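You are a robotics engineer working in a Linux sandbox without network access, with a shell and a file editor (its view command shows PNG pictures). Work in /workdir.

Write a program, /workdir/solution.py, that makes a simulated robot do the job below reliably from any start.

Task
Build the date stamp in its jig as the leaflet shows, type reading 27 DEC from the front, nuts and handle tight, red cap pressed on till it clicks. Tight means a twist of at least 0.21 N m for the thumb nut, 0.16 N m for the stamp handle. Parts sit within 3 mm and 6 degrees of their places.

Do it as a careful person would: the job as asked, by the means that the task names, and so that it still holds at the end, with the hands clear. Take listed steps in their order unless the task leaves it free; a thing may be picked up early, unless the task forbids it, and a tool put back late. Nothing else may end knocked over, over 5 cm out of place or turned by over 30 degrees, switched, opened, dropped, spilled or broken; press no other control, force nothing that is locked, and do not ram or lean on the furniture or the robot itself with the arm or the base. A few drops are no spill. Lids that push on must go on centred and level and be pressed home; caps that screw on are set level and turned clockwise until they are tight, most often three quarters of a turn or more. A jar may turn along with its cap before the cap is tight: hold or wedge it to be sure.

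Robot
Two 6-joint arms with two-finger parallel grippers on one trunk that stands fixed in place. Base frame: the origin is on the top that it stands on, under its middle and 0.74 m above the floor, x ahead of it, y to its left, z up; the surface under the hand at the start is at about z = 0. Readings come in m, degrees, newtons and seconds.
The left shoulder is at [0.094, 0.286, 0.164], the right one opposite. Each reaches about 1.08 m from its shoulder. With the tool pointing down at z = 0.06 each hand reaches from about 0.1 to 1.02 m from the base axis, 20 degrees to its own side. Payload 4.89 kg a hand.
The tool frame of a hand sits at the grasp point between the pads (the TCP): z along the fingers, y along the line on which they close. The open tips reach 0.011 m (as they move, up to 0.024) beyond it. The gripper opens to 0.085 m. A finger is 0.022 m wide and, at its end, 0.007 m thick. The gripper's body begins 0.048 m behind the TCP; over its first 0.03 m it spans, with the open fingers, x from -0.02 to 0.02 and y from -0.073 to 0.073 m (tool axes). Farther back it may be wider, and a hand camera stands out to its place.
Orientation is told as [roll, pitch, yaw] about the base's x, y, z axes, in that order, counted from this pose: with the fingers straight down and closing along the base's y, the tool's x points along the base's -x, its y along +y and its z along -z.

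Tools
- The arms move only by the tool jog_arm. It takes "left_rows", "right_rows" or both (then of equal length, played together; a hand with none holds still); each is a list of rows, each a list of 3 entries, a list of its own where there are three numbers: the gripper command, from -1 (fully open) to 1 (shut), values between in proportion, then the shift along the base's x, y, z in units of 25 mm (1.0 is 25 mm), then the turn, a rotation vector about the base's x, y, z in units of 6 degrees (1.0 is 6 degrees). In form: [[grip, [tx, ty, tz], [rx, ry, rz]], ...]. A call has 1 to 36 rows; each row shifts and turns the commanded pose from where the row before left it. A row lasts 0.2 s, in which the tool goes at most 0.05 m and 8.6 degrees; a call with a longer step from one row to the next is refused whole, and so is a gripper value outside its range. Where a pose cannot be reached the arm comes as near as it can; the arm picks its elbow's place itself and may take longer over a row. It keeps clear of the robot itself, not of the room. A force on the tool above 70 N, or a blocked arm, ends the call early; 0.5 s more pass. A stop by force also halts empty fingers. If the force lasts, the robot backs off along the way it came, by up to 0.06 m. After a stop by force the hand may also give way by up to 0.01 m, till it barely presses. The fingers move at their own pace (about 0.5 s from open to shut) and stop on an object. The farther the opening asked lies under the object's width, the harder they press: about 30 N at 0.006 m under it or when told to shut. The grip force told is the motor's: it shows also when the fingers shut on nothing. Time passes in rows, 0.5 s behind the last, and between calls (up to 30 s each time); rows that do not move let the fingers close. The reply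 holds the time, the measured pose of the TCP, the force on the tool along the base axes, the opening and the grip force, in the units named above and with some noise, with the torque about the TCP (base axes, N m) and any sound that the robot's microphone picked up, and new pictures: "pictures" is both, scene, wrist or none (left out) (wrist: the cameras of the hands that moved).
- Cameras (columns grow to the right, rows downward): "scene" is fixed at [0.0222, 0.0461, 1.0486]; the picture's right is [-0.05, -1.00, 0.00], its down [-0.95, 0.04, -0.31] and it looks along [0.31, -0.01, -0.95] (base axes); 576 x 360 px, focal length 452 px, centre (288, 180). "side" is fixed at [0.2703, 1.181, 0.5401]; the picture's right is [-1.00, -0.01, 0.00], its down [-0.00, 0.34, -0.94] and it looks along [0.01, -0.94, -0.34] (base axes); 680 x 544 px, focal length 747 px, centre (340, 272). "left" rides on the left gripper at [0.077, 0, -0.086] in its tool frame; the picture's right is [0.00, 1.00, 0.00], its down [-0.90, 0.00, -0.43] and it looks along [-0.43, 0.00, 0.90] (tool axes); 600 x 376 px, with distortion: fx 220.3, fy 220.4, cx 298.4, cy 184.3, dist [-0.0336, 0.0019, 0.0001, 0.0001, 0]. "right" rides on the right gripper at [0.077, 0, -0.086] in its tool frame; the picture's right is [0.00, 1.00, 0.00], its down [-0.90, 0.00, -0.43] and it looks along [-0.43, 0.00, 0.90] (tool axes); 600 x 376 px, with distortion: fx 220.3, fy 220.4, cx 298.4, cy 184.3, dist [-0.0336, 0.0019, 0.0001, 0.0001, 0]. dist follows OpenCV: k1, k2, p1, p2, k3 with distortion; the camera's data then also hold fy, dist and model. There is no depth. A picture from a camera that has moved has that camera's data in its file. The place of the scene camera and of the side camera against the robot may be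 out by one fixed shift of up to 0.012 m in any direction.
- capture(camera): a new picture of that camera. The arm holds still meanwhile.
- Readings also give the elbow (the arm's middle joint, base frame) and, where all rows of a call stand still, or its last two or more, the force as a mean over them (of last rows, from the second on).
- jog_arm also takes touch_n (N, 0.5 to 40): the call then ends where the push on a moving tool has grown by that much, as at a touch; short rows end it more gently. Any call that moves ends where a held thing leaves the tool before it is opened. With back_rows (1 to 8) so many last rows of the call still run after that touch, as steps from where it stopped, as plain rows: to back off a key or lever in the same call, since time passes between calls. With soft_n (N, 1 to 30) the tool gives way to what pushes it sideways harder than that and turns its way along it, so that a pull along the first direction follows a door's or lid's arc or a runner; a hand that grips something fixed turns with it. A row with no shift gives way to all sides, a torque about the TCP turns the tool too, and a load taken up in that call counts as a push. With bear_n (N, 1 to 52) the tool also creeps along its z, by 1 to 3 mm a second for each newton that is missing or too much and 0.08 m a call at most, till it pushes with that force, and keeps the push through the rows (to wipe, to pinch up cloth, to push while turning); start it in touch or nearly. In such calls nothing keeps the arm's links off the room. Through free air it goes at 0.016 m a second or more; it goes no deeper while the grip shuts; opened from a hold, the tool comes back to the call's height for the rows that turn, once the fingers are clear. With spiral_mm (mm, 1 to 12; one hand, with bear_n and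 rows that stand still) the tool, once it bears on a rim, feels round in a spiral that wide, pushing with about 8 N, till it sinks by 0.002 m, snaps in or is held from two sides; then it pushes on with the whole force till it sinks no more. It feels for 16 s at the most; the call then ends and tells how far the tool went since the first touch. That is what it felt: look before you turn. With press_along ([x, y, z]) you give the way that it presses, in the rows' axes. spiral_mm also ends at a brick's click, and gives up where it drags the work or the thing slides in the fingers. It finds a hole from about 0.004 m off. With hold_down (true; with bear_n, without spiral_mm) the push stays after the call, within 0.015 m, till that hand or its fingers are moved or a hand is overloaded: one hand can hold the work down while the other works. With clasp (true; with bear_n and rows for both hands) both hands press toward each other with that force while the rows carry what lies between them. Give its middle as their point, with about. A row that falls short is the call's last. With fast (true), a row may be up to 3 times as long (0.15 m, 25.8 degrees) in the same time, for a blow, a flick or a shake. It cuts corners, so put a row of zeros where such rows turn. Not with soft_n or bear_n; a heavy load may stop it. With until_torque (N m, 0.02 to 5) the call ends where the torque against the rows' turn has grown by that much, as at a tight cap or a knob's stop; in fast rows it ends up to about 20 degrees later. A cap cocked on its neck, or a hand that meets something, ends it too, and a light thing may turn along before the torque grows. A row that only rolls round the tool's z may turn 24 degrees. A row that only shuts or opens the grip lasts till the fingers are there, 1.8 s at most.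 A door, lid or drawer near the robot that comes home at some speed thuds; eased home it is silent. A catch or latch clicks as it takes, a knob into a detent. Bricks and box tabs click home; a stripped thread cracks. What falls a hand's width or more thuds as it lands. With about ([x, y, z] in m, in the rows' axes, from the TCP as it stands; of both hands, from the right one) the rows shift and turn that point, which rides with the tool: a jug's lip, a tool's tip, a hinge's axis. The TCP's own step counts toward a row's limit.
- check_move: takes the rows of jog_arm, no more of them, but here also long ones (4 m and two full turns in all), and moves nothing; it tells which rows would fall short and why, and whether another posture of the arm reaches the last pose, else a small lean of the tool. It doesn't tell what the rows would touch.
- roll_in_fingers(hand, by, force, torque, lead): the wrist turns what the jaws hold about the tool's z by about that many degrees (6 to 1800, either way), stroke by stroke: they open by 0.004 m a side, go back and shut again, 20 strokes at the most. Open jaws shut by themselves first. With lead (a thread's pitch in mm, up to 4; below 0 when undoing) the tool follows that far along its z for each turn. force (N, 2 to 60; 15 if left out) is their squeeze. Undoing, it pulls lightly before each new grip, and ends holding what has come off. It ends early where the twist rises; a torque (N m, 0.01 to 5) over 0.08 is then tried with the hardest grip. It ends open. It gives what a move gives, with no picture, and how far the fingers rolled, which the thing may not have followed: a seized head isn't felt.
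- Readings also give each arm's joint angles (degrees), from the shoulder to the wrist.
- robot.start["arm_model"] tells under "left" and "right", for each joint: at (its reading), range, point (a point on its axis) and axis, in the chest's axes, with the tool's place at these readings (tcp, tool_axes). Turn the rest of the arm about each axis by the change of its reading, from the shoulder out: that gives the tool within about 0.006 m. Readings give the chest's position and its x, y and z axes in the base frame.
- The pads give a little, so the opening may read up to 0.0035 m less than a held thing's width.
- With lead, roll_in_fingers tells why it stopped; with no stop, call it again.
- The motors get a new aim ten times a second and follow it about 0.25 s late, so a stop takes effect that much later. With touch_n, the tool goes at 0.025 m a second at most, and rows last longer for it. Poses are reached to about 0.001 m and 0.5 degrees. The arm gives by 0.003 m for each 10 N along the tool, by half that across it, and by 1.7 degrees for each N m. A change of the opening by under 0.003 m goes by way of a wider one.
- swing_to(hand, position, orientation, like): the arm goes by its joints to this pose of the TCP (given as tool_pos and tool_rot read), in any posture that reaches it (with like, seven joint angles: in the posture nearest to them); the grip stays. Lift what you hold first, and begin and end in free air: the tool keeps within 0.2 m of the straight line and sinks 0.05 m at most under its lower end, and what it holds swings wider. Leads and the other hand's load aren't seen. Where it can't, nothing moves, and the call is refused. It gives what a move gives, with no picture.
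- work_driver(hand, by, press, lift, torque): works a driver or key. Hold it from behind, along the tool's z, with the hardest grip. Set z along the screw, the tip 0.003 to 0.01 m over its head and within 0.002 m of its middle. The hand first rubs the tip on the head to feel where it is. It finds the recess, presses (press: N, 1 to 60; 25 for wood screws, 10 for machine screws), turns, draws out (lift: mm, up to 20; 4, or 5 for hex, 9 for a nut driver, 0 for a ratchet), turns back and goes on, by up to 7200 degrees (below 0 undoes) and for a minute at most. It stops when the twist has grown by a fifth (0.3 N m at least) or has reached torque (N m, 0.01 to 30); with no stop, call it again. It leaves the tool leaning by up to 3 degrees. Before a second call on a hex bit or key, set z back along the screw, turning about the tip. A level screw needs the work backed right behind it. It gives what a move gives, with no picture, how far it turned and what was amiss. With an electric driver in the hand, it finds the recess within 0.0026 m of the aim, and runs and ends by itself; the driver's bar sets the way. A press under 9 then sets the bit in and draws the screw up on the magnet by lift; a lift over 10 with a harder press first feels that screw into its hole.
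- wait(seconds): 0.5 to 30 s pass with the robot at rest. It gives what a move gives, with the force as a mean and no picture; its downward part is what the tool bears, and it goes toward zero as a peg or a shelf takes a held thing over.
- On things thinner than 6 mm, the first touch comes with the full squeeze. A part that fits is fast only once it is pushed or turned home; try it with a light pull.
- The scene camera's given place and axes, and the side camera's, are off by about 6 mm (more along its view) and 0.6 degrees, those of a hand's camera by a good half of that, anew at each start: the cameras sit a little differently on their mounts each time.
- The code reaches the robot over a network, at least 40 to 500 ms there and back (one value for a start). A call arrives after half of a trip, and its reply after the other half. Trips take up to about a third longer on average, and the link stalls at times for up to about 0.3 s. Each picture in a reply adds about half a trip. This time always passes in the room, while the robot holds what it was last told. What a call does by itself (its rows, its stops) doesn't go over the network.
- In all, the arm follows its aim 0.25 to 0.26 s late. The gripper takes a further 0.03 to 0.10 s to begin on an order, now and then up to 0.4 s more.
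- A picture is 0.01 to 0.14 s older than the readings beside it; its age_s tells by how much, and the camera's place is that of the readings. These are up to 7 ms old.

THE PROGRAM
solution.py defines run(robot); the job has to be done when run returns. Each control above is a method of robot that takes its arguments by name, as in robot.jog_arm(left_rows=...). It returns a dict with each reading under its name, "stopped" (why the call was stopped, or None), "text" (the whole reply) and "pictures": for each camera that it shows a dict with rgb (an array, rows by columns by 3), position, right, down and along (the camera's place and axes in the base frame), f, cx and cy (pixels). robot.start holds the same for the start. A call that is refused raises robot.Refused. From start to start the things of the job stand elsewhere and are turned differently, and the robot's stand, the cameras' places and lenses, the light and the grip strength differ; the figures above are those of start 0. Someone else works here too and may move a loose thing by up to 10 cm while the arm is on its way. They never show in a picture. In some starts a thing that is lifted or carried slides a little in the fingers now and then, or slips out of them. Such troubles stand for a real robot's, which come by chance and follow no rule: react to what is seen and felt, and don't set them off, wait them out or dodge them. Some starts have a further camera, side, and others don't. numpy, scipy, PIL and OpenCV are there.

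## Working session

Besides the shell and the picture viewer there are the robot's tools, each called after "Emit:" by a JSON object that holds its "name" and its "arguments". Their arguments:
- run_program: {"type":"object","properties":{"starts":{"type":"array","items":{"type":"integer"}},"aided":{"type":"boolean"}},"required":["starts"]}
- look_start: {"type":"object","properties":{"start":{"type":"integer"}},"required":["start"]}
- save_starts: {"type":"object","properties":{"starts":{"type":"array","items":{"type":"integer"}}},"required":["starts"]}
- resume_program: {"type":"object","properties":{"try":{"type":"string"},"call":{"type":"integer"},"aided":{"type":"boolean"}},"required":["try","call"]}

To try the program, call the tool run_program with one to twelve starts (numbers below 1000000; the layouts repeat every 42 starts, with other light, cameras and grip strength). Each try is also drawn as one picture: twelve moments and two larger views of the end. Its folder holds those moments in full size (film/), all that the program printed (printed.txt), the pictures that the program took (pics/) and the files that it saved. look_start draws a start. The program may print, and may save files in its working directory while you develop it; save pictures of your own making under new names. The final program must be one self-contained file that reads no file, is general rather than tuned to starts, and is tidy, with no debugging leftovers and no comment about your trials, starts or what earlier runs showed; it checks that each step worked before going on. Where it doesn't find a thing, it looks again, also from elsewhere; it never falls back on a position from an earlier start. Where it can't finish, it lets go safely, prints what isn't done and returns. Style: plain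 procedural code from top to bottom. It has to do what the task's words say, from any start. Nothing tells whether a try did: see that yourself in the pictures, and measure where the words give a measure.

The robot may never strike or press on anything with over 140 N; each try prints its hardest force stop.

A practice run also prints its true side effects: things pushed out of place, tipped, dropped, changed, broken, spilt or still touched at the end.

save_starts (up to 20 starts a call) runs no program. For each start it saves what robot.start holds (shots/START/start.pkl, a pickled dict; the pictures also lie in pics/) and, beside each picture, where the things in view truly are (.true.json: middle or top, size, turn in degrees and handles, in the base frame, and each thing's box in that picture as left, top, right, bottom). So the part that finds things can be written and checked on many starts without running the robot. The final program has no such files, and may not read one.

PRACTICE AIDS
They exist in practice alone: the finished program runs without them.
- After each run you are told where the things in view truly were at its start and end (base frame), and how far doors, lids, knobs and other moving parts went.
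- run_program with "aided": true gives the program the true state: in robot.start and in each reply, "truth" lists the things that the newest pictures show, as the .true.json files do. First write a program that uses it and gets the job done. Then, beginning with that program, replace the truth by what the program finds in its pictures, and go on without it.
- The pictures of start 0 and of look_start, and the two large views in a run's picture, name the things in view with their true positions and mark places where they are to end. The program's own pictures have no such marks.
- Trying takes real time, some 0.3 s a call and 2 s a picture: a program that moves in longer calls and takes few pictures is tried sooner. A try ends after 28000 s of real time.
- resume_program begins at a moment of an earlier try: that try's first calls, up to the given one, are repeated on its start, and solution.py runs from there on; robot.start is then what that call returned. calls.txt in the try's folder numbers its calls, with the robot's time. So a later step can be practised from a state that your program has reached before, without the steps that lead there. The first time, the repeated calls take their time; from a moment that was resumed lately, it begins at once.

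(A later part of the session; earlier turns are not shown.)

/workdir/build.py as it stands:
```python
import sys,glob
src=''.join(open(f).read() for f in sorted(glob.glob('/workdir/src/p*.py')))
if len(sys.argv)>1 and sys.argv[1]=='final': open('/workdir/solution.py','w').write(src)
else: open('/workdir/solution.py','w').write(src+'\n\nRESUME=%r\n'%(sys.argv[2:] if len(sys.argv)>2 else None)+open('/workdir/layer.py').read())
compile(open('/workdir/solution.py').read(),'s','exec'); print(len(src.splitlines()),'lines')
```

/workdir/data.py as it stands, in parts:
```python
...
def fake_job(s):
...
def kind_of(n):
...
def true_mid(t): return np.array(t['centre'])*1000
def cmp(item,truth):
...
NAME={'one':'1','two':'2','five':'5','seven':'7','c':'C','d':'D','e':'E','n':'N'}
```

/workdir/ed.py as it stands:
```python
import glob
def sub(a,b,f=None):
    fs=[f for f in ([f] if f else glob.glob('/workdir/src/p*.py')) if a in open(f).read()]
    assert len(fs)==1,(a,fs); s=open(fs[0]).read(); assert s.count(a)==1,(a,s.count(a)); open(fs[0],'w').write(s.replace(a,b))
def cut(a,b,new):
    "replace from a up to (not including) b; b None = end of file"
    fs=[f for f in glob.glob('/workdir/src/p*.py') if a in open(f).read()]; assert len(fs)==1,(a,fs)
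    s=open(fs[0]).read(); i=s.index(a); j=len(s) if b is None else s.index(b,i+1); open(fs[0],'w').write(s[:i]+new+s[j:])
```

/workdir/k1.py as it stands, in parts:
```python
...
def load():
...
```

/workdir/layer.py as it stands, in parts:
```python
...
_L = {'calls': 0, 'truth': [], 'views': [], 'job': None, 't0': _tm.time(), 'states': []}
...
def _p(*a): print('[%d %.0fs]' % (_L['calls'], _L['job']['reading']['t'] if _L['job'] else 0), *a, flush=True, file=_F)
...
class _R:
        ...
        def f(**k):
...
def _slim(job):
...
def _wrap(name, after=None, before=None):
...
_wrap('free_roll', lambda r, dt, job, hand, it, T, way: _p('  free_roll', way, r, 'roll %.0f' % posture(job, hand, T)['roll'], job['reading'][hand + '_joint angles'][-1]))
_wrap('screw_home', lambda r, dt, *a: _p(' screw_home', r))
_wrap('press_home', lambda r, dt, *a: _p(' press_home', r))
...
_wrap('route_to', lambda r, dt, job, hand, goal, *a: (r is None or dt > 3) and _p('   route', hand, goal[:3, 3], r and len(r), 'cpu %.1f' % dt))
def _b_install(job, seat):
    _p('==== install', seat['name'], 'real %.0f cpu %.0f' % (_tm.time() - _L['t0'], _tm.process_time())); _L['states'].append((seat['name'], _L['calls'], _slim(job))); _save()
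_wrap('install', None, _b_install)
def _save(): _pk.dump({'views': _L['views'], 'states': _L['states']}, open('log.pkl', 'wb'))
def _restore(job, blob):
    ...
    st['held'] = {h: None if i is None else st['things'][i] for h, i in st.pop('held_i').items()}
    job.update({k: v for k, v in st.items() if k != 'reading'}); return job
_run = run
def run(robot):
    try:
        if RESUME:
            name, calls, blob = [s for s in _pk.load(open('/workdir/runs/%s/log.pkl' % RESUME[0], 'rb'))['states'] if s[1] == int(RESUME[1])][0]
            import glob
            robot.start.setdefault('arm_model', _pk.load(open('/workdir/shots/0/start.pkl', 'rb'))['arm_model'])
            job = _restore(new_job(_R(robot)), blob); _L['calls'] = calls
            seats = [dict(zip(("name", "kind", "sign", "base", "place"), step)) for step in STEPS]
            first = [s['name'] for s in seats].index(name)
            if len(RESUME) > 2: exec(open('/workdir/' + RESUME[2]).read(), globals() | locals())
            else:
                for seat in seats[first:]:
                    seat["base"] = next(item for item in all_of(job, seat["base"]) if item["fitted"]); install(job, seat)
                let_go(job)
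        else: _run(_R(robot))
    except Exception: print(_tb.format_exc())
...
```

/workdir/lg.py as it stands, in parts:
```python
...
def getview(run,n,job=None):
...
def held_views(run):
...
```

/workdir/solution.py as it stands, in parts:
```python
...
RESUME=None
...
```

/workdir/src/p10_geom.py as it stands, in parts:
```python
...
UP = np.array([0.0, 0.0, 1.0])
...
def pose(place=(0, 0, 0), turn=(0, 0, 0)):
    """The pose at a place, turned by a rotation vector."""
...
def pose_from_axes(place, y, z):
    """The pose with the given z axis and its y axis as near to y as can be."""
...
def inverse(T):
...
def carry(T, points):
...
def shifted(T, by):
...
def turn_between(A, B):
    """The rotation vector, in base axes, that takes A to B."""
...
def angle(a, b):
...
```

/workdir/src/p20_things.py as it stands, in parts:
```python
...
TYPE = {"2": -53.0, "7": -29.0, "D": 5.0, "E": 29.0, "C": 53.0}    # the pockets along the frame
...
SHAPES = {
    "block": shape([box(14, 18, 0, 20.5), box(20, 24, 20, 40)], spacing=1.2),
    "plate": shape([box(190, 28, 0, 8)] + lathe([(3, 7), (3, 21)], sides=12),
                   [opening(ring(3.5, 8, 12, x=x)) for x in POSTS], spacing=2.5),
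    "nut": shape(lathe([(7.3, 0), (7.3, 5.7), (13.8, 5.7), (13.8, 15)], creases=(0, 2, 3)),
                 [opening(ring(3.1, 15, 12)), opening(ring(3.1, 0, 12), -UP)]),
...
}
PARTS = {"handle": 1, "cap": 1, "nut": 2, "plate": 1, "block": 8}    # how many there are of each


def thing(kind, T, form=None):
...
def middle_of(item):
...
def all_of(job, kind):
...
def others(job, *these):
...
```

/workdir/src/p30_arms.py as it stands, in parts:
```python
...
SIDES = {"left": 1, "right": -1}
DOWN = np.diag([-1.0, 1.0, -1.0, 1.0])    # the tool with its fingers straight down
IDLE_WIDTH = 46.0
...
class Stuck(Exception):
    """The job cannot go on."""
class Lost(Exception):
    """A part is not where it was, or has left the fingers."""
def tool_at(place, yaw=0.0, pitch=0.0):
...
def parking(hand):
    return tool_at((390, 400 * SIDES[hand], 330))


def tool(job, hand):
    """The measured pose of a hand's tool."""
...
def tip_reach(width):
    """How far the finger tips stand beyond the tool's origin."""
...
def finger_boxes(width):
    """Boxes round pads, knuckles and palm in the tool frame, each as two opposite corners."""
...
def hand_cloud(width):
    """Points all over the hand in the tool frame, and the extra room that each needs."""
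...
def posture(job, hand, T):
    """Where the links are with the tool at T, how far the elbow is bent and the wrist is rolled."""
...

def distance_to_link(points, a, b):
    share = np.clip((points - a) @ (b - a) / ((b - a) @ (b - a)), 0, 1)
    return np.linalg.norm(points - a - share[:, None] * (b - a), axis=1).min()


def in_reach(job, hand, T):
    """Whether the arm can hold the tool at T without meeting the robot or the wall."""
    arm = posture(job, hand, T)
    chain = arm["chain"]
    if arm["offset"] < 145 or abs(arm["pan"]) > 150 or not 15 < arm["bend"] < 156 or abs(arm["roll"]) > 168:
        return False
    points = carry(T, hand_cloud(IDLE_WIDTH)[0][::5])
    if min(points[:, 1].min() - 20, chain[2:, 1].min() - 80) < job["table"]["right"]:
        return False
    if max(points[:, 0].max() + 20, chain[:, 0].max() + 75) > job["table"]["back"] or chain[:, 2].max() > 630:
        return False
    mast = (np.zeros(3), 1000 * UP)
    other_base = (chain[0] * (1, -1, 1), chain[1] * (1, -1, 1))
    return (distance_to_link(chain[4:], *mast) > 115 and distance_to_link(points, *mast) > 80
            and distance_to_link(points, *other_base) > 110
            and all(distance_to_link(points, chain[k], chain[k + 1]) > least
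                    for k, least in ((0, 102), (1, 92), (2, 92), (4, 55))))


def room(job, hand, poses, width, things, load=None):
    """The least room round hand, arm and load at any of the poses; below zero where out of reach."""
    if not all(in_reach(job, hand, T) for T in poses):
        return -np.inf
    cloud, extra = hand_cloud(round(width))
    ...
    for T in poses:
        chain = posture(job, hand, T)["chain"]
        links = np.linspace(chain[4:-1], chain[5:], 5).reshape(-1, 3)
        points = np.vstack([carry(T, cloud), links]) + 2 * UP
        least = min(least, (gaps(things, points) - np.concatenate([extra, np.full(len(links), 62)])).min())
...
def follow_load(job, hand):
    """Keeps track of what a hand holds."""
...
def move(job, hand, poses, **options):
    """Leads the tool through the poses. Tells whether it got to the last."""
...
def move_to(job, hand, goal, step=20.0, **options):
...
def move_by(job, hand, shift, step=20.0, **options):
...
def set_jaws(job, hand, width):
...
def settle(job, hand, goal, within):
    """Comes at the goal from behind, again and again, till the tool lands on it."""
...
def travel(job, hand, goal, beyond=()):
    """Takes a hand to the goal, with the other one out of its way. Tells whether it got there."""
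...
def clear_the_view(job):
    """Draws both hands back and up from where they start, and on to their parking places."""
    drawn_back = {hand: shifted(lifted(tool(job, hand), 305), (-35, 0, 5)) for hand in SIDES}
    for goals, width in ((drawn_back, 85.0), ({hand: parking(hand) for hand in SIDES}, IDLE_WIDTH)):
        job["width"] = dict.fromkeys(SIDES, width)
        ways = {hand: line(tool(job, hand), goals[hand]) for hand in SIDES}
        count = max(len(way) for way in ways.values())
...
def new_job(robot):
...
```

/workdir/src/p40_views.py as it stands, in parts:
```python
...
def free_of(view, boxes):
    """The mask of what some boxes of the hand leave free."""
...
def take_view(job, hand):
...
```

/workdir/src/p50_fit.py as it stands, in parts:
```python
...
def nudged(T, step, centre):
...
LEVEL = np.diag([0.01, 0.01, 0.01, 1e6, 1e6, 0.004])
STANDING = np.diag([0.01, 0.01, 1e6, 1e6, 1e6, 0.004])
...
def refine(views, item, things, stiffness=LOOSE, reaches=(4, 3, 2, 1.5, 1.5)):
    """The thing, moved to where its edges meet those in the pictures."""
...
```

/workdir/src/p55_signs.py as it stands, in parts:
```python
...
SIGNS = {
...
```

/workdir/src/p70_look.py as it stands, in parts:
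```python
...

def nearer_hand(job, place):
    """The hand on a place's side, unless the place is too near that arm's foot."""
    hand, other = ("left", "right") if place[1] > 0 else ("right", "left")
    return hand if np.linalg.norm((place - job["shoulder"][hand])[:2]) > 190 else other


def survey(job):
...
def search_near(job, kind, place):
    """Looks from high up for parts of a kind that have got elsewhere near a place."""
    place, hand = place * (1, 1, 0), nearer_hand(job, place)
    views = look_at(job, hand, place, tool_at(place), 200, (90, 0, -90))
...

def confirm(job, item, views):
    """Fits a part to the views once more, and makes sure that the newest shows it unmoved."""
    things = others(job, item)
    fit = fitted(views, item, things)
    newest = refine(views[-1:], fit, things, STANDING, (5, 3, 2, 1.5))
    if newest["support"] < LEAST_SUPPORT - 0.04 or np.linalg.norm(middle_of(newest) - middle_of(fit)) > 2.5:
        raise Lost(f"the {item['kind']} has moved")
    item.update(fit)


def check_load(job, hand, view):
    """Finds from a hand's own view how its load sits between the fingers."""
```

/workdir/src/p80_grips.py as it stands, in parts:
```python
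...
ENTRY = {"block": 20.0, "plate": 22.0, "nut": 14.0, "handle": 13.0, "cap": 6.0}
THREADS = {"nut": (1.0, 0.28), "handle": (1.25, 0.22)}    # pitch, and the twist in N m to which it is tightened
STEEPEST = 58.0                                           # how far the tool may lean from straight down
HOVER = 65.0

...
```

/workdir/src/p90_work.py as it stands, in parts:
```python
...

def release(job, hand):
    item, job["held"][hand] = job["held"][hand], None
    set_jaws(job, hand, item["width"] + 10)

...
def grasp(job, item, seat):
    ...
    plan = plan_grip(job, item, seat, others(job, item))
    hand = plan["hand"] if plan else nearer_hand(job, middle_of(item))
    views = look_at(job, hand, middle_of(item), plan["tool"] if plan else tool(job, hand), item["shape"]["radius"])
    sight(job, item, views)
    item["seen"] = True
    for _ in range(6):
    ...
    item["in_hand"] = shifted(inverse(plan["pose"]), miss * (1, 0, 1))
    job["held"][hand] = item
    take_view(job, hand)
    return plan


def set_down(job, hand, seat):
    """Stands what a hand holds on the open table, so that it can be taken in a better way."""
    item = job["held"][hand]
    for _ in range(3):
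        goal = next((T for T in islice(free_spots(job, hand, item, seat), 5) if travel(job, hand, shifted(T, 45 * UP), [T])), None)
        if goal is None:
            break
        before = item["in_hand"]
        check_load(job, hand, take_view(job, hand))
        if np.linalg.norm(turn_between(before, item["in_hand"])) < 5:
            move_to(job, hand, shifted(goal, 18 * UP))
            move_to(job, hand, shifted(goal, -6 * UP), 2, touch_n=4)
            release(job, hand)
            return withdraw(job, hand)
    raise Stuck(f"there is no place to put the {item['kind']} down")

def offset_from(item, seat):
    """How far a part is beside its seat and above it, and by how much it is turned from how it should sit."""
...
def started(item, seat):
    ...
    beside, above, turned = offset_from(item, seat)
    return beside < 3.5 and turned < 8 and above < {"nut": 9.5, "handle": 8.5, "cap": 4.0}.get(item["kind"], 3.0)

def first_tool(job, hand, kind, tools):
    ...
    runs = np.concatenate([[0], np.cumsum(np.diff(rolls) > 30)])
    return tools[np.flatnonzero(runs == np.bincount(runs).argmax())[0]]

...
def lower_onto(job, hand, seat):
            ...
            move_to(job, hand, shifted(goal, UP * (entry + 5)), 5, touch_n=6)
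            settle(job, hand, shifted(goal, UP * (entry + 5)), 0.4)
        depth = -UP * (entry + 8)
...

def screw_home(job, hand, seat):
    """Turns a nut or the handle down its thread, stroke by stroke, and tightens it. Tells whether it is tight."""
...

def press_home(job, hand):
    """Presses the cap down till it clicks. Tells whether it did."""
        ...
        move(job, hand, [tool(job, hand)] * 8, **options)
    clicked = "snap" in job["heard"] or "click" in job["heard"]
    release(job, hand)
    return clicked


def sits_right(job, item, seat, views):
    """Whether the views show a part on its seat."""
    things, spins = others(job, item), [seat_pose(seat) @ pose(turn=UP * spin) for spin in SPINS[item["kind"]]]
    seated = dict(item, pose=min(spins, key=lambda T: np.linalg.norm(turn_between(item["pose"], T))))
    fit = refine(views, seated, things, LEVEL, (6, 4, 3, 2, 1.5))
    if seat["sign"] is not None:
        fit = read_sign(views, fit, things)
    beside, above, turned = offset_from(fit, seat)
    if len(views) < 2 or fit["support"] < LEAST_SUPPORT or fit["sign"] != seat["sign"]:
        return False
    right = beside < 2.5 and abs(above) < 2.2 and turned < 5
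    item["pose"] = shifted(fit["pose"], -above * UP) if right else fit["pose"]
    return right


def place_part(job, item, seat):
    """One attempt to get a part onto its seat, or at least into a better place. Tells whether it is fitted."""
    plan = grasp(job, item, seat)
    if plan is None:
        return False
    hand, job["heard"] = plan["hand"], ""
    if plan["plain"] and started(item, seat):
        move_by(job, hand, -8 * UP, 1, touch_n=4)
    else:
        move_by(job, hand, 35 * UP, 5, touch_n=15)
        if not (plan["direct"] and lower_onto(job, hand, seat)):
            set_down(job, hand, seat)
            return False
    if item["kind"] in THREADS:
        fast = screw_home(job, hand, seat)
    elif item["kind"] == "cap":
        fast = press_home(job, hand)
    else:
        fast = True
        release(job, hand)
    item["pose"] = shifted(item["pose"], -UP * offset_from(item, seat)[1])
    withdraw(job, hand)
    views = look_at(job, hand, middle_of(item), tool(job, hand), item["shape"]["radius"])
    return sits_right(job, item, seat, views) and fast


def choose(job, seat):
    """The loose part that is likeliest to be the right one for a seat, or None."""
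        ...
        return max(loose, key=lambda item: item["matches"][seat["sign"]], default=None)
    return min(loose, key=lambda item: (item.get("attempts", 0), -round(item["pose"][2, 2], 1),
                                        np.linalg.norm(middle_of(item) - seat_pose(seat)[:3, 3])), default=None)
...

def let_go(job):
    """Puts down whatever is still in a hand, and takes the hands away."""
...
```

```bash
cd /workdir; cat > e1.py <<'EOF'
from ed import *
sub('''    return tool_at((390, 400 * SIDES[hand], 330))''','''    return tool_at({"left": (380, 440, 330), "right": (390, -350, 350)}[hand])''')
cut('def distance_to_link','def room(','''def distance_to_link(points, a, b):
    share = np.clip((points - a) @ (b - a) / ((b - a) @ (b - a)), 0, 1)
    return np.linalg.norm(points - a - share[:, None] * (b - a), axis=1).min()


def along_links(chain, count=5):
    return np.linspace(chain[:-1], chain[1:], count).reshape(-1, 3)


def in_reach(job, hand, T):
    """Whether the arm can hold the tool at T without meeting itself, the mast, the parked arm or a wall."""
    arm = posture(job, hand, T)
    chain = arm["chain"]
    if arm["offset"] < 145 or abs(arm["pan"]) > 160 or not 15 < arm["bend"] < 156 or abs(arm["roll"]) > 168:
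        return False
    points = carry(T, hand_cloud(IDLE_WIDTH)[0][::5])
    if min(points[:, 1].min() - 20, chain[2:, 1].min() - 80) < job["table"]["right"]:
        return False
    if max(points[:, 0].max() + 20, chain[:, 0].max() + 75) > job["table"]["back"] or chain[:, 2].max() > 630:
        return False
    mast, parked = (np.zeros(3), 1000 * UP), job["parked"][other_hand(hand)]
    return (distance_to_link(chain[4:], *mast) > 115 and distance_to_link(points, *mast) > 80
            and parked.query(along_links(chain[4:]))[0].min() > 150 and parked.query(points[::2])[0].min() > 105
            and all(distance_to_link(points, chain[k], chain[k + 1]) > least
                    for k, least in ((0, 102), (1, 92), (2, 92), (4, 55))))


''')
sub('''        chain = posture(job, hand, T)["chain"]
        links = np.linspace(chain[4:-1], chain[5:], 5).reshape(-1, 3)
''','''        links = along_links(posture(job, hand, T)["chain"][4:])
''')
sub('''def tool(job, hand):''','''def other_hand(hand):
    return "right" if hand == "left" else "left"


def tool(job, hand):''')
sub('''                       for hand in SIDES}
    return job''','''                       for hand in SIDES}
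    chains = {hand: np.vstack([posture(job, hand, parking(hand))["chain"], parking(hand)[:3, 3]]) for hand in SIDES}
    job["parked"] = {hand: cKDTree(along_links(chain, 12)) for hand, chain in chains.items()}
    return job''')
EOF
python3 e1.py; cat > scene.py <<'EOF'
exec(open('/workdir/lg.py').read())
def scene(s):
    T=_things(s); job=fake_job(s); by={}
    for t in T: by.setdefault(kind_of(t['name']),[]).append(t)
    sh=true_mid(by['shirt'][0]) if 'shirt' in by else None
    jig=true_mid(by['jig'][0])[:2] if 'jig' in by else true_mid(by['frame'][0])[:2] if 'frame' in by else np.round((sh[:2]-(257,143))/50)*50+(10,-5)
    job['table']={'left':jig[1]+620,'right':jig[1]-625,'back':jig[0]+390}
    job['things']=[dict(thing(k,pose((*jig,0),UP*-90)),fitted=True) for k in('jig','frame')]
    def mk(k,t):
        R=pose(turn=UP*t['yaw']); it=thing(k,shifted(R,true_mid(t)-carry(R,SHAPES[k]['middle'])))
        low=carry(it['pose'],SHAPES[k]['corners'])[:,2].min()
        if low<1.5 or t.get('tilt',0)>60: it['pose']=shifted(it['pose'],-low*UP)
        it['true_tilt']=t.get('tilt',0)
        if k=='block': it.update(sign=NAME[t['name'].split()[-1]],match=1,matches={g:float(g==NAME[t['name'].split()[-1]]) for g in SIGNS})
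        return it
    for k in ('case','board','leaflet',*PARTS):
        job['things']+=[mk(k,t) for t in by.get(k,[])]
    if 'board' not in by: job['things'].append(thing('board',pose((jig[0],jig[1]-280,0),UP*-90)))
    if sh is not None:
        g=np.stack(np.meshgrid(*[np.arange(-100,101,8)]*2,np.arange(4,145,10)),-1).reshape(-1,3); g=g[np.linalg.norm(g/(100,110,150),axis=1)<1]+(*sh[:2],0)
        job['things'].append(thing("shirt", np.eye(4), {"pieces": [], "cloud": cKDTree(g), "middle": g.mean(0),"radius": np.linalg.norm(g - g.mean(0), axis=1).max()}))
    for h in SIDES:
        P=parking(h); job['reading'].update({h+'_tool_pos':P[:3,3]/1000,h+'_tool_rot':Rotation.from_matrix((P@DOWN)[:3,:3]).as_euler('xyz',degrees=True),h+'_gripper_width':.046})
    return job
if __name__=='__main__':
  for s in [int(a) for a in sys.argv[1:]] or range(42):
    job=scene(s); o='%2d'%s; t0=time.time()
    for step in STEPS:
        seat=dict(zip(("name", "kind", "sign", "base", "place"), step)); seat["base"] = next(item for item in all_of(job, seat["base"]) if item["fitted"])
        it=choose(job,seat)
        if it is None: o+=' ?'; job['things'].append(dict(thing(seat['kind'],seat_pose(seat)),fitted=True)); continue
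        r=plan_grip(job,it,seat,others(job,it)); o+=' '+(seat['sign'] or seat['kind'][:3])
        o+=':NONE%s'%middle_of(it).round() if r is None else ':'+r['hand'][0]+('' if r['direct'] else '*%.0f'%angle(r['tool'][:3, 2], -UP))+('' if r['opening']-r['width']>15 else '/%d'%(r['opening']-r['width']))
        it['pose']=seat_pose(seat); it['fitted']=True
    print(o,'%.0fs'%(time.time()-t0),flush=True)
EOF
(python3 scene.py $(seq 0 2 41) > v/o1.txt &  python3 scene.py $(seq 1 2 41) > v/o2.txt; wait); sort -n v/o1.txt v/o2.txt
```

```text
 0 2:l 7:l D:l E:l C:l*12 pla:r nut:r nut:r han:r cap:r*12 2s
 1 2:l 7:l D:l E:l C:l pla:r nut:r nut:r han:r cap:r*24 2s
 2 2:l*24 7:l D:l E:l C:l*12 pla:r nut:r*12 nut:r*24 han:r*35 ? 1s
 3 2:l*35 7:l D:l E:l C:l pla:r*24 nut:r nut:r han:r cap:r*12 3s
 4 2:l 7:l*12 D:l*12 E:l*12 C:l*35 pla:r*12 nut:l nut:r*24 han:r*12 cap:r*24 1s
 5 2:l*24 7:l D:l E:l C:l*12 pla:r nut:r nut:r*12 han:l cap:r*24 1s
 6 2:l*35 7:l*35 D:l E:l C:l*12 pla:r*24/8 nut:r nut:r*12 han:l cap:r*24 6s
 7 2:l 7:l D:l E:l C:l*24 pla:r nut:r nut:r han:r cap:r*24 1s
 8 2:l 7:l D:l E:l C:l pla:r*0 nut:r nut:r han:r cap:r 2s
 9 2:l*35 7:l D:l E:l C:l pla:r nut:r nut:r han:r cap:r*12 1s
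10 2:l 7:r D:l E:l C:l pla:r*0 nut:r nut:r han:r cap:r*35 3s
11 2:l 7:l D:l E:l C:l pla:r nut:r nut:r han:r cap:r*35 2s
12 2:l 7:l D:l E:l C:l*12 pla:r nut:r nut:r*12 han:l cap:r*24 1s
13 2:l 7:l*24/8 D:l E:l C:l pla:r nut:r nut:r*12 han:r cap:r*12 5s
14 2:l 7:l D:l E:l C:l*12 pla:r nut:r nut:r han:r cap:r*35 2s
15 2:l 7:l D:l E:l C:l*24 pla:r nut:r nut:r han:r cap:r*12 1s
16 2:l 7:l D:l E:l C:l pla:r nut:r nut:r*12 han:r cap:r*12 1s
17 2:l 7:l*12 D:l E:l C:l pla:r nut:r nut:r han:r cap:r*12 2s
18 2:l*12 7:l D:l E:l C:l pla:r/12 nut:r nut:r han:r cap:r 2s
19 2:l 7:l*12 D:l E:l C:l pla:r nut:r nut:r han:r cap:r*24 2s
20 2:l 7:l D:l E:l C:l*24 pla:r nut:r nut:r*12 han:l cap:r*24 2s
21 2:l*12 7:l D:l E:l C:l pla:r*24 nut:r nut:r han:r cap:r 5s
22 2:l*12 7:l*12 D:l E:l C:l pla:r*12 nut:l nut:r*24 han:r*12 cap:r*24 1s
23 2:l 7:l D:l E:l C:l*12 pla:r nut:l/12 nut:r*12 han:l cap:r*24 2s
24 2:r*12 7:l D:l E:l C:l pla:r*12 nut:r nut:r*12 han:r cap:r*12 1s
25 2:l*12 7:l D:l E:l C:l pla:r nut:r nut:r han:r cap:r*12 1s
26 2:l 7:l D:l E:l C:l pla:r nut:r nut:r han:r cap:r 2s
27 2:l 7:l D:l E:l C:l*12 pla:r*24 nut:r nut:r*12 han:r*12 cap:r*24 1s
28 2:l 7:l*12 D:l E:l C:l*12 pla:r/8 nut:r*12 nut:r*24 han:r*35 cap:NONE[ 171. -460.   12.] 3s
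29 2:l 7:l D:l E:l C:l pla:NONE[ 202. -458.   10.] nut:r nut:r*12 han:r cap:r*12 2s
30 2:l*12 7:l D:l E:l C:l pla:r nut:r nut:r*12 han:r cap:r*12 1s
31 2:l*45 7:l D:l E:l C:l pla:r nut:r nut:r han:r cap:r*35 2s
32 2:l*24 7:l D:l E:l C:l pla:r nut:r nut:r han:r cap:r*12 2s
33 2:l*35 7:l*12 D:l E:l C:l*12 pla:r nut:r nut:r han:r cap:r*35 2s
34 2:r 7:r D:l E:l C:l pla:r*12 nut:l nut:r*24 han:r*12 cap:r*24 1s
35 2:l 7:l D:l E:l C:l pla:r nut:r nut:r han:r cap:r 2s
36 2:l*24 7:l D:l E:l C:l*12 pla:r*12 nut:r nut:r han:r cap:r*12 2s
37 2:l 7:l*24 D:l E:l*12 C:l*24 pla:r*24/12 nut:l nut:r*24 han:r*12 cap:r*24 3s
38 2:l 7:l D:l E:l C:l*24 pla:r nut:r*12 nut:r*12 han:r*24 cap:r*35 2s
39 2:l*12 7:l D:l E:l C:l*24 pla:r nut:r nut:l han:r*12 cap:r*35 2s
40 2:l 7:l*35 D:l E:l C:l*12 pla:r nut:r nut:l han:l cap:r*24 1s
41 2:l*12 7:l D:l E:l C:l pla:r nut:l nut:r*12 han:r*12 cap:r*24 1s
```

```bash
cd /workdir; cat > t8.py <<'EOF'
exec(open('/workdir/lg.py').read())
exec(open('/workdir/cl.py').read())
for run in sys.argv[1:]:
    prev=-9
    for n in held_views(run):
        job,v=getview(run,n); hand=v['hand']; it=job['held'][hand]
        if it is None: continue
        T=v['tool']; job['reading'].update({hand+'_tool_pos':T[:3,3]/1000,hand+'_tool_rot':Rotation.from_matrix((T@DOWN)[:3,:3]).as_euler('xyz',degrees=True)})
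        if np.linalg.norm(it['found'][:3,3]-it['pose'][:3,3])<4:
            keep=dict(it); keep.pop('bias',None); job['held'][hand]=keep; nominal=keep['in_hand']; note_load(job,hand,v); print('\n',n,it['kind'],'ref',np.array([*keep['bias'][:3,3],*turn_between(np.eye(4),keep['bias'])]),end=''); continue
        job['things']=[keep if t is it else t for t in job['things']]; job['held'][hand]=keep; keep['pose']=T@keep['in_hand']
        t,e0=cmp(dict(keep,pose=T@nominal),v['truth']); t0=time.time(); check_load(job,hand,v); t,e=cmp(keep,v['truth'])
        if t is not None: print(' |',n,('nom%s '%e0 if np.linalg.norm(e0)>1.5 else '')+'%s t%.0f/%d'%(e,angle(keep['pose'][:3,2],UP),t['tilt']),end='')
print()
EOF
cat > cl.py <<'EOF'
def load_fit(job, hand, view, slides, swings):
    """The load as the hand's own camera shows it. It can slide and swing between the pads, most easily downward."""
    item, T = job["held"][hand], tool(job, hand)
    views, things = [dict(view, free=free_of(view, finger_boxes(view["width"])[:1]))], others(job, item)
    axes = pose_from_axes((0, 0, 0), T[:3, 1], np.cross(T[:3, 1], np.cross(UP, T[:3, 1])))[:3, :3]
    springs = block_diag(axes @ np.diag((SX, 5, 0.02)) @ axes.T, axes @ np.diag((1e6, SR, 1e6)) @ axes.T)
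    pivot, fits = carry(T, (0, 0, tip_reach(item["width"]) - 6)), []
    for slide, swing in product(slides, swings):
        guess = nudged(item["pose"] @ item["bias"], np.concatenate([-slide * axes[:, 2], swing * axes[:, 1]]), pivot)
        fit = refine(views, dict(item, pose=guess), things, springs, (3, 2, 1.5))
        fits.append((fit["evidence"] - fit["length"] * (0.002 * abs(slide) + 0.002 * abs(swing)), fit))
    return max(fits, key=lambda pair: pair[0])[1]
SX,SR=float(os.environ.get('SX',20)),float(os.environ.get('SR',1))

def note_load(job, hand, view):
    item = job["held"][hand]
    item["bias"] = np.eye(4)
    item["bias"] = inverse(item["pose"]) @ load_fit(job, hand, view, [0], [0])["pose"]

def check_load(job, hand, view):
    item = job["held"][hand]
    item["pose"] = load_fit(job, hand, view, (0, -3, 3, 6, 9, 12), (0, -8, 8, -16, 16))["pose"] @ inverse(item["bias"])
    item["in_hand"] = inverse(tool(job, hand)) @ item["pose"]
EOF
time python3 t8.py 016_start26 016_start0 016_start3
```

```text
 21 block ref [ 0.1 -0.7 -0.7  0.  -1.1 -0. ] | 22 nom[-0.3 -0.1  6. ] [ 0.3  0.1 -0.1] t1/0 | 23 nom[-0.   0.3  6.2] [0.9 0.6 0.1] t1/0 | 24 nom[-0.   0.3  6.4] [ 0.8  0.7 -0. ] t1/0 | 25 nom[ 0.1 -0.3  6.6] [ 0.6 -0.  -0.5] t1/0 | 26 nom[-0.3  0.3  6.3] [ 0.5  2.9 -1.8] t4/0 | 27 nom[ 0.4 -0.1  6.2] [ 0.8  2.5 -2.7] t2/0
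 31 block ref [ 0.1 -0.5 -0.7 -0.  -1.  -0. ] | 32 [ 0.1  1.8 -1.2] t4/1 | 33 [ 0.2  1.6 -0.7] t4/1
 39 block ref [ 0.  -0.5 -0.2 -0.   0.4 -0. ] | 40 [ 0.6 -0.  -1.4] t1/0 | 41 [ 0.8 -1.  -1.8] t1/0
 47 block ref [-0.2  0.3  0.4 -0.   0.9 -0. ] | 48 [-0.1  0.6 -1.8] t9/0 | 49 [ 0.   0.8 -2.3] t9/0
 55 block ref [ 0.3 -0.2 -0.4 -0.  -0.7 -0. ] | 56 [ 0.1 -0.2 -1.1] t2/0 | 57 [ 0.3 -0.  -0.5] t2/0
 63 block ref [ 0.2  0.  -0.6 -0.  -0.2 -0. ] | 64 nom[ 0.5 -1.1  2.3] [0.6 0.2 0.5] t7/0 | 65 nom[-0.4  0.1  1.6] [-0.4  1.3  0.6] t9/0
 73 plate ref [ 0.3 -0.4 -0.1 -0.  -0.1 -0. ] | 74 [-0.9  0.1 -0.7] t1/0 | 75 [-0.2 -0.8 -0.2] t1/0
 81 nut ref [-0.6 -0.2 -0.1 -1.1 -0.2  0. ]
 91 nut ref [ 0.1 -0.1  0.4 -0.1 -0.1  0. ] | 92 [ 0.6 -0.5 -0.7] t0/1 | 93 [-0.  -0.8 -0.2] t0/1
 99 nut ref [-0.   0.1 -0.4  0.4  1.1 -0. ] | 100 [0.3 0.2 0.6] t0/0 | 101 [ 0.2 -0.2  0.7] t1/0 | 102 [0.5 0.1 0.9] t1/2 | 103 [-0.1 -0.1  1. ] t1/4 | 104 [0.6 0.5 0.6] t1/5 | 105 [0.  0.1 1.2] t2/5
 109 nut ref [ 0.3  0.5  0.5 -0.  -0.1 -0. ]
 119 nut ref [-0.2 -0.5  0.4 -0.2 -0.5  0. ] | 120 [ 0.1 -0.6 -0.9] t0/6 | 121 [ 0.1 -0.1  0.4] t0/6 | 122 nom[-0.3 -0.9 -2.7] [-0.5 -0.7 -1.3] t2/7 | 123 nom[-1.3 -1.  -3.4] [-1.6 -1.2 -2.7] t9/7 | 124 nom[-0.8 -1.6 -3.1] [-1.4 -1.5 -1.7] t10/7 | 125 nom[-0.3 -2.2 -2.8] [-0.5 -2.3 -1.7] t10/7
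 129 nut ref [-0.1 -0.1  0.1  0.1  0.3 -0. ] | 130 [ 0.2 -0.4 -0.8] t0/0 | 131 [-0.1 -0.5 -0.9] t1/0 | 132 [ 0.2 -0.9 -0.6] t0/0 | 133 [ 0.2 -0.5 -0.6] t1/1 | 134 [-0.4 -1.  -1. ] t0/1 | 135 [ 0.3 -0.1 -0.9] t1/1
 142 nut ref [-0.1 -0.1 -0.  -0.   0.3  0. ]
 21 block ref [ 0.1 -0.7 -0.8  0.  -0.8 -0. ] | 22 [ 0.6  1.1 -0.6] t5/1 | 23 [ 1.   1.5 -0.2] t3/0
 29 block ref [ 0.2 -0.2 -0.4  0.  -1.  -0. ] | 30 [-0.3  0.2 -1.5] t0/0
 34 block ref [ 0.2 -0.2 -0.8  0.  -1.2  0. ] | 35 [-0.1  1.2 -0.5] t5/0 | 36 [ 0.3  2.1 -1.6] t3/0
 42 block ref [ 0.1  0.6 -0.2 -0.  -0.4  0. ] | 43 [-0.2  0.5 -1.5] t2/1 | 44 [-0.   1.9 -1.3] t2/1
 50 block ref [ 0.1 -0.4  0.1  0.  -0.6 -0. ] | 51 [ 0.7  0.1 -2.3] t0/0 | 52 [ 0.7 -0.1 -0.3] t1/0
 21 block ref [ 0.   0.7 -2.3 -0.  -0.2 -0. ] | 22 [ 0.3 -0.1  0.3] t1/0
 26 block ref [-0.1  0.  -3.2  0.   0.4  0. ] | 27 [ 0.6  0.6 -0.9] t1/1
 31 block ref [ 0.3  0.2 -0.5  0.   0.7 -0. ] | 32 [ 0.5 -1.5 -0.5] t7/0
 56 block ref [ 0.3  0.2 -2.5  0.   0.7 -0. ] | 57 [ 0.3 -0.  -1.1] t0/0
 61 block ref [ 0.5  0.4 -0.9  0.  -0.  -0. ] | 62 [-0.3 -0.4 -2.1] t1/0
 74 block ref [ 0.3  0.1  0.2 -0.  -1.1  0. ] | 75 [-0.5  0.3 -0.3] t0/1
real	0m10.147s
user	0m10.151s
sys	0m0.140s
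```

```bash
cd /workdir; cat > t8.py <<'EOF'
exec(open('/workdir/lg.py').read())
def slide_of(job, hand, view, it):
    T=view['tool']
    views, things = [dict(view, free=free_of(view, finger_boxes(view["width"])[:1]))], others(job, it)
    axes=block_diag(T[:3,:3],T[:3,:3]); springs=axes@np.diag((1e6,2,0.02,1e6,1e6,1e6))@axes.T
    fits=[refine(views,dict(it,pose=shifted(it['pose'],s*T[:3,2])),things,springs,(3,2,1.5)) for s in (0,-3,3,6,9,12)]
    best=max(fits,key=lambda f:f['evidence'])
    return (middle_of(best)-middle_of(it))@T[:3,2],best['support']
for run in sys.argv[1:]:
    for n in held_views(run):
        job,v=getview(run,n); hand=v['hand']; it=job['held'][hand]
        if it is None or v['tool'][2,2]>-.95: continue
        ref=np.linalg.norm(it['found'][:3,3]-it['pose'][:3,3])<4
        t,e=cmp(it,v['truth'])
        if t is not None: print(('\n%s ref'%it['kind'] if ref else ' |'),n,'%.1f s%.2f'%slide_of(job,hand,v,it),'(%.1f)'%e[2],end='')
EOF
time python3 t8.py 016_start26 016_start0 016_start3
```

```text
block ref 21 -0.2 s0.59 (-0.0) | 22 5.9 s0.58 (6.0) | 23 5.6 s0.50 (6.2) | 24 5.6 s0.51 (6.4) | 25 6.2 s0.52 (6.6) | 26 5.7 s0.50 (6.3) | 27 6.3 s0.50 (6.2)
block ref 31 -0.3 s0.52 (-0.0) | 32 -0.1 s0.59 (-0.4) | 33 -0.5 s0.49 (-0.5)
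block ref 39 -0.3 s0.53 (-0.0) | 40 0.9 s0.56 (0.1) | 41 0.3 s0.60 (-0.4)
block ref 47 -1.0 s0.52 (-0.7) | 48 -2.6 s0.56 (-0.7) | 49 0.3 s0.54 (-1.1)
block ref 55 0.6 s0.52 (0.1) | 56 0.4 s0.53 (0.2) | 57 0.0 s0.57 (0.3)
block ref 63 -1.2 s0.66 (-0.4) | 64 3.6 s0.60 (2.3) | 65 2.0 s0.53 (1.6)
plate ref 73 0.4 s0.73 (-0.2) | 74 0.4 s0.61 (0.3) | 75 0.0 s0.66 (0.7)
nut ref 81 -0.5 s0.65 (-0.5)
nut ref 91 -0.4 s0.67 (-0.5) | 92 -0.1 s0.68 (-0.2) | 93 -0.8 s0.67 (-0.3)
nut ref 99 0.4 s0.75 (-0.5) | 100 -0.8 s0.68 (-0.4) | 101 -0.8 s0.66 (-0.2) | 102 -1.2 s0.62 (-0.5) | 103 -1.2 s0.61 (-0.2) | 104 -0.9 s0.61 (-0.4) | 105 -1.3 s0.65 (-0.3)
nut ref 109 -0.6 s0.71 (-0.5)
nut ref 119 -0.5 s0.66 (0.1) | 120 -0.6 s0.70 (-0.9) | 121 -0.9 s0.66 (0.1) | 122 -1.8 s0.61 (-2.7) | 123 -1.1 s0.56 (-3.4) | 124 -1.7 s0.57 (-3.1) | 125 -0.9 s0.65 (-2.8)
nut ref 129 -0.1 s0.70 (-0.5) | 130 0.1 s0.69 (-0.6) | 131 0.5 s0.68 (-0.2) | 132 0.0 s0.66 (-0.3) | 133 0.3 s0.65 (-0.0) | 134 0.1 s0.65 (-0.5) | 135 -0.0 s0.65 (-0.5)
nut ref 142 0.0 s0.72 (-0.5)
block ref 21 0.1 s0.68 (-0.0) | 22 -0.3 s0.53 (-0.4) | 23 -0.9 s0.52 (-0.6)
block ref 29 -0.0 s0.66 (-0.0) | 30 0.8 s0.64 (-0.4)
block ref 34 -0.2 s0.62 (-0.0) | 35 -0.5 s0.53 (-0.4) | 36 0.2 s0.61 (-0.1)
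block ref 42 -0.0 s0.50 (-0.6) | 43 0.1 s0.57 (-0.3) | 44 -0.8 s0.57 (-0.7)
block ref 50 -0.5 s0.61 (-1.2) | 51 0.0 s0.57 (-1.5) | 52 -1.2 s0.57 (-1.4)
real	0m4.019s
user	0m4.046s
sys	0m0.168s
```

```bash
cd /workdir; cat > e1.py <<'EOF'
from ed import *
cut('def confirm(job',None,'''def confirm(job, item, views):
    """Fits a part to the views once more, and makes sure that the newest shows it unmoved."""
    things = others(job, item)
    fit = fitted(views, item, things)
    newest = refine(views[-1:], fit, things, STANDING, (5, 3, 2, 1.5))
    if newest["support"] < LEAST_SUPPORT - 0.04 or np.linalg.norm(middle_of(newest) - middle_of(fit)) > 2.5:
        raise Lost(f"the {item['kind']} has moved")
    if item["kind"] in ROUND:
        fit["pose"] = pose_from_axes(fit["pose"][:3, 3], item["pose"][:3, 1], fit["pose"][:3, 2])
    item.update(fit)


def check_load(job, hand, view):
    """Finds from a hand's own view whether its load has slid along the fingers."""
    item, T = job["held"][hand], tool(job, hand)
    views, axes = [dict(view, free=free_of(view, finger_boxes(view["width"])[:1]))], block_diag(T[:3, :3], T[:3, :3])
    sliding = axes @ np.diag([1e6, 2, 0.02, 1e6, 1e6, 1e6]) @ axes.T
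    fits = [refine(views, dict(item, pose=shifted(item["pose"], slide * T[:3, 2])), others(job, item), sliding, (3, 2, 1.5))
            for slide in range(-6, 13, 3)]
    slide = (middle_of(max(fits, key=lambda fit: fit["evidence"])) - middle_of(item)) @ T[:3, 2]
    if abs(slide) > 2:
        item["in_hand"] = shifted(item["in_hand"], slide * UP)
        follow_load(job, hand)
''')
sub('''PARTS = {"handle": 1, "cap": 1, "nut": 2, "plate": 1, "block": 8}    # how many there are of each
''','''PARTS = {"handle": 1, "cap": 1, "nut": 2, "plate": 1, "block": 8}    # how many there are of each
ROUND = ("nut", "handle", "cap")
''')
sub('''def nearer_hand(job, place):
    """The hand on a place's side, unless the place is too near that arm's foot."""
    hand, other = ("left", "right") if place[1] > 0 else ("right", "left")
    return hand if np.linalg.norm((place - job["shoulder"][hand])[:2]) > 190 else other
''','''def nearer_hand(place):
    return "left" if place[1] > 0 else "right"
''')
sub('place, hand = place * (1, 1, 0), nearer_hand(job, place)','place, hand = place * (1, 1, 0), nearer_hand(place)')
sub('''    hand = plan["hand"] if plan else nearer_hand(job, middle_of(item))
    views = look_at(job, hand, middle_of(item), plan["tool"] if plan else tool(job, hand), item["shape"]["radius"])
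    sight(job, item, views)
''','''    hand = plan["hand"] if plan else nearer_hand(middle_of(item))
    views = look_closely(job, hand, item, plan["tool"] if plan else tool(job, hand))
    sight(job, item, views)
''')
sub('''def nearer_hand(place):''','''def look_closely(job, hand, item, T):
    """Views of a part from two sides, by the given hand or, where that cannot get there, by the other."""
    views = look_at(job, hand, middle_of(item), T, item["shape"]["radius"])
    if len(views) < 2:
        hand = other_hand(hand)
        views += look_at(job, hand, middle_of(item), tool(job, hand), item["shape"]["radius"])
    return views


def nearer_hand(place):''')
sub('''    job["held"][hand] = item
    take_view(job, hand)
''','''    job["held"][hand] = item
''')
cut('def set_down(job','def offset_from','''def set_down(job, hand, seat):
    """Stands what a hand holds on the open table, so that it can be taken in a better way."""
    item = job["held"][hand]
    spots = islice(free_spots(job, hand, item, seat), 6)
    goal = next((T for T in spots if travel(job, hand, shifted(T, 45 * UP), [T])), None)
    if goal is None:
        raise Stuck(f"there is no place to put the {item['kind']} down")
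    move_to(job, hand, shifted(goal, 22 * UP), 8)
    move_to(job, hand, shifted(goal, -6 * UP), 2, touch_n=4)
    release(job, hand)
    withdraw(job, hand)


''')
sub('''{"nut": 9.5, "handle": 8.5, "cap": 4.0}.get(item["kind"], 3.0)''','''{"nut": 10.0, "handle": 9.0, "cap": 4.0}.get(item["kind"], 8.0)''')
sub('''np.bincount(runs).argmax())[0]]''','''np.bincount(runs).argmax())[-1]]''')
sub('''settle(job, hand, shifted(goal, UP * (entry + 5)), 0.4)''','''settle(job, hand, shifted(goal, UP * (entry + 5)), 0.55)''')
cut('def screw_home(job','def press_home','''def run_down(job, plan, seat, depth):
    """Turns a nut or the handle so far down its thread, stroke by stroke, or till it is snug."""
    hand = plan["hand"]
    item, here = job["held"][hand], tool(job, hand)
    pitch, above = THREADS[item["kind"]]["pitch"], offset_from(item, seat)[1]
    seated = pose_from_axes(seat_pose(seat)[:3, 3] + UP * plan["pose"][2, 3], here[:3, 1], -UP)
    forth, back = (free_roll(job, hand, item, seated, way) for way in (1, -1))
    stroke, step, to_go, pivot = forth, 8, 360 * depth / pitch, item["pose"][:3, 3]
    while to_go > 0:
        here, stroke = tool(job, hand), min(stroke, to_go)
        turns = np.linspace(0, stroke, int(stroke / step) + 2)[1:]
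        poses = [nudged(here, np.array([0, 0, -pitch * turn / 360, 0, 0, -turn]), pivot) for turn in turns]
        snug = not move(job, hand, poses, until_torque=0.08)
        to_go, above = to_go - stroke, above - pitch * stroke / 360
        if snug or to_go <= 0:
            break
        job["held"][hand] = None
        set_jaws(job, hand, item["width"] + 10)
        lowered = shifted(seated, UP * max(above, 0))
        move(job, hand, [lowered @ pose(turn=UP * turn) for turn in np.linspace(forth, -back, (forth + back) // 22 + 2)])
        squeeze(job, hand, item, item["width"] + 10)
        stroke, step, pivot = max(forth + back, 24), 12, tool(job, hand)[:3, 3]


def tighten(job, plan, item, seat):
    """Screws a nut or the handle home, and lets go of it. Tells whether it took the full twist."""
    hand, thread = plan["hand"], THREADS[item["kind"]]
    run_down(job, plan, seat, offset_from(item, seat)[1] + 2.5 * thread["pitch"])
    job["held"][hand], job["width"][hand] = None, item["width"] + 10
    for _ in range(2):
        job["reading"] = job["robot"].roll_in_fingers(hand=hand, by=540, lead=thread["pitch"], torque=thread["twist"])
        if "torque asked for" in str(job["reading"]["stopped"]):
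            return True
    return False


''')
sub('''THREADS = {"nut": (1.0, 0.28), "handle": (1.25, 0.22)}    # pitch, and the twist in N m to which it is tightened
STEEPEST = 58.0                                           # how far the tool may lean from straight down
''','''# A thread's pitch, how high above the seat it takes, and the twist in N m to which it is tightened.
THREADS = {"nut": {"pitch": 1.0, "run": 6.1, "twist": 0.28}, "handle": {"pitch": 1.25, "run": 4.9, "twist": 0.22}}
# A nut that is tightened alone tips the plate up. So each stops this far short till both are on.
NUT_SLACK = 0.8
STEEPEST = 58.0    # how far the tool may lean from straight down
''')
cut('def sits_right(job','def choose(job','''def sits_right(job, item, seat, views):
    """Whether the views show a part on its seat. A nut that is not yet tight may stand a little higher."""
    things, spins = others(job, item), [seat_pose(seat) @ pose(turn=UP * spin) for spin in SPINS[item["kind"]]]
    seated = dict(item, pose=min(spins, key=lambda T: np.linalg.norm(turn_between(item["pose"], T))))
    fit = refine(views, seated, things, LEVEL, (6, 4, 3, 2, 1.5))
    if seat["sign"] is not None:
        fit = read_sign(views, fit, things)
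    beside, above, turned = offset_from(fit, seat)
    if len(views) < 2 or fit["support"] < LEAST_SUPPORT or fit["sign"] != seat["sign"]:
        return False
    slack = NUT_SLACK * (item["kind"] == "nut" and not seat.get("tighten"))
    right = beside < 2.5 and -2.2 < above < 2.2 + slack and turned < 5
    item["pose"] = shifted(fit["pose"], -above * UP) if right and not slack else fit["pose"]
    return right


def place_part(job, item, seat):
    """One attempt to get a part onto its seat, or at least into a better place. Tells whether it is fitted."""
    plan = grasp(job, item, seat)
    if plan is None:
        return False
    hand, kind, fast, job["heard"] = plan["hand"], item["kind"], True, ""
    if not (plan["plain"] and started(item, seat)):
        move_by(job, hand, 35 * UP, 5, touch_n=15)
        if not (plan["direct"] and lower_onto(job, hand, seat)):
            set_down(job, hand, seat)
            return False
    elif kind not in THREADS:
        move_by(job, hand, -8 * UP, 1, touch_n=4)
    if kind == "cap":
        fast = press_home(job, hand)
    elif kind == "handle" or seat.get("tighten"):
        fast = tighten(job, plan, item, seat)
    elif kind == "nut":
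        run_down(job, plan, seat, min(offset_from(item, seat)[1], THREADS[kind]["run"]) - NUT_SLACK)
    release(job, hand, item)
    item["pose"] = shifted(item["pose"], -UP * offset_from(item, seat)[1])
    withdraw(job, hand)
    return sits_right(job, item, seat, look_closely(job, hand, item, tool(job, hand))) and fast


''')
sub('''def release(job, hand):
    item, job["held"][hand] = job["held"][hand], None
''','''def release(job, hand, item):
    job["held"][hand] = None
''')
sub('''    release(job, hand)
    withdraw(job, hand)
''','''    release(job, hand, item)
    withdraw(job, hand)
''')
sub('''    clicked = "snap" in job["heard"] or "click" in job["heard"]
    release(job, hand)
    return clicked''','''    return "snap" in job["heard"] or "click" in job["heard"]''')
sub('''                release(job, hand)
''','''                release(job, hand, job["held"][hand])
''')
sub('''    return min(loose, key=lambda item: (item.get("attempts", 0), -round''','''    return min(loose, key=lambda item: (not started(item, seat), item.get("attempts", 0) // 3, -round''')
sub('''def let_go(job):''','''def tighten_nuts(job, seats):
    """Tightens both nuts, the higher one first, and then that one again."""
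    first, second = sorted(seats, key=lambda seat: -offset_from(seat["part"], seat)[1])
    for seat in (first, second, first):
        seat["tighten"], seat.pop("part")["fitted"] = True, False
        install(job, seat)


def let_go(job):''')
sub('''            seat["base"] = next(item for item in all_of(job, seat["base"]) if item["fitted"])
''','''            if seat["kind"] == "handle":
                tighten_nuts(job, [seat for seat in seats if seat["kind"] == "nut"])
            seat["base"] = next(item for item in all_of(job, seat["base"]) if item["fitted"])
''')
# seats live in the job, so that a run can be resumed
sub('''def run(robot):
    job = new_job(robot)
    seats = [dict(zip(("name", "kind", "sign", "base", "place"), step)) for step in STEPS]
    try:
        clear_the_view(job)
        survey(job)
        for seat in seats:
            if seat["kind"] == "plate":
                check_type(job, seats[:len(TYPE)])
            if seat["kind"] == "handle":
                tighten_nuts(job, [seat for seat in seats if seat["kind"] == "nut"])
            seat["base"] = next(item for item in all_of(job, seat["base"]) if item["fitted"])
            install(job, seat)
            print(f"{seat['name']}: fitted")
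''','''def take_step(job, seats, seat):
    """Finishes what a part will cover or rest on, and fits the part."""
    if seat["kind"] == "plate":
        check_type(job, [other for other in seats if other["kind"] == "block"])
    if seat["kind"] == "handle":
        tighten_nuts(job, [other for other in seats if other["kind"] == "nut"])
    seat["base"] = next(item for item in all_of(job, seat["on"]) if item["fitted"])
    install(job, seat)
    print(f"{seat['name']}: fitted")


def run(robot):
    job = new_job(robot)
    seats = [dict(zip(("name", "kind", "sign", "on", "place"), step)) for step in STEPS]
    try:
        clear_the_view(job)
        survey(job)
        for seat in seats:
            take_step(job, seats, seat)
''')
s=open('layer.py').read()
s=s.replace("""_wrap('screw_home', lambda r, dt, *a: _p(' screw_home', r))""","""_wrap('tighten', lambda r, dt, *a: _p(' tighten', r))
_wrap('run_down', lambda r, dt, job, plan, seat, depth: _p(' run_down %.1f' % depth, 'z %.1f' % tool(job, plan['hand'])[2, 3]))""")
i=s.index("def _b_install"); j=s.index("def _save")
s=s[:i]+"""def _b_step(job, seats, seat):
    _p('==== step', seat['name'], 'real %.0f cpu %.0f' % (_tm.time() - _L['t0'], _tm.process_time()))
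    ix = lambda v: next(i for i, t in enumerate(job['things']) if t is v)
    _L['states'].append((seat['name'], _L['calls'], _slim(job), [{k: ix(v) if k in ('base', 'part') else v for k, v in s.items()} for s in seats])); _save()
_wrap('take_step', None, _b_step)
_wrap('install', None, lambda job, seat: _p('== install', seat['name']))
"""+s[j:]
i=s.index("            name, calls, blob ="); j=s.index("        else: _run(_R")
s=s[:i]+"""            name, calls, blob, seats = [s for s in _pk.load(open('/workdir/runs/%s/log.pkl' % RESUME[0], 'rb'))['states'] if s[1] == int(RESUME[1])][0]
            robot.start.setdefault('arm_model', _pk.load(open('/workdir/shots/0/start.pkl', 'rb'))['arm_model'])
            robot.start.setdefault('chest position', [0.0001, 0.0, 0.1641])
            job = _restore(new_job(_R(robot)), blob); _L['calls'] = calls
            seats = [{k: job['things'][v] if k in ('base', 'part') else v for k, v in s.items()} for s in seats]
            first = [s['name'] for s in seats].index(name)
            if len(RESUME) > 2: exec(open('/workdir/' + RESUME[2]).read(), globals() | locals())
            else:
                try:
                    for seat in seats[first:]: take_step(job, seats, seat)
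                except Stuck as e: print('Stopped', e)
                let_go(job)
"""+s[j:]
s=s.replace("job.update({k: v for k, v in st.items() if k != 'reading'})","job.update({k: v for k, v in st.items() if k not in ('reading', 'parked')})")
open('layer.py','w').write(s)
s=open('scene.py').read().replace('"sign", "base", "place"','"sign", "on", "place"').replace('all_of(job, seat["base"])','all_of(job, seat["on"])'); open('scene.py','w').write(s)
EOF
python3 e1.py; python3 build.py; python3 scene.py 0
```

```text
1749 lines
 0 2:l 7:l D:l E:l C:l*12 pla:r nut:r nut:r han:r cap:r*12 2s
```

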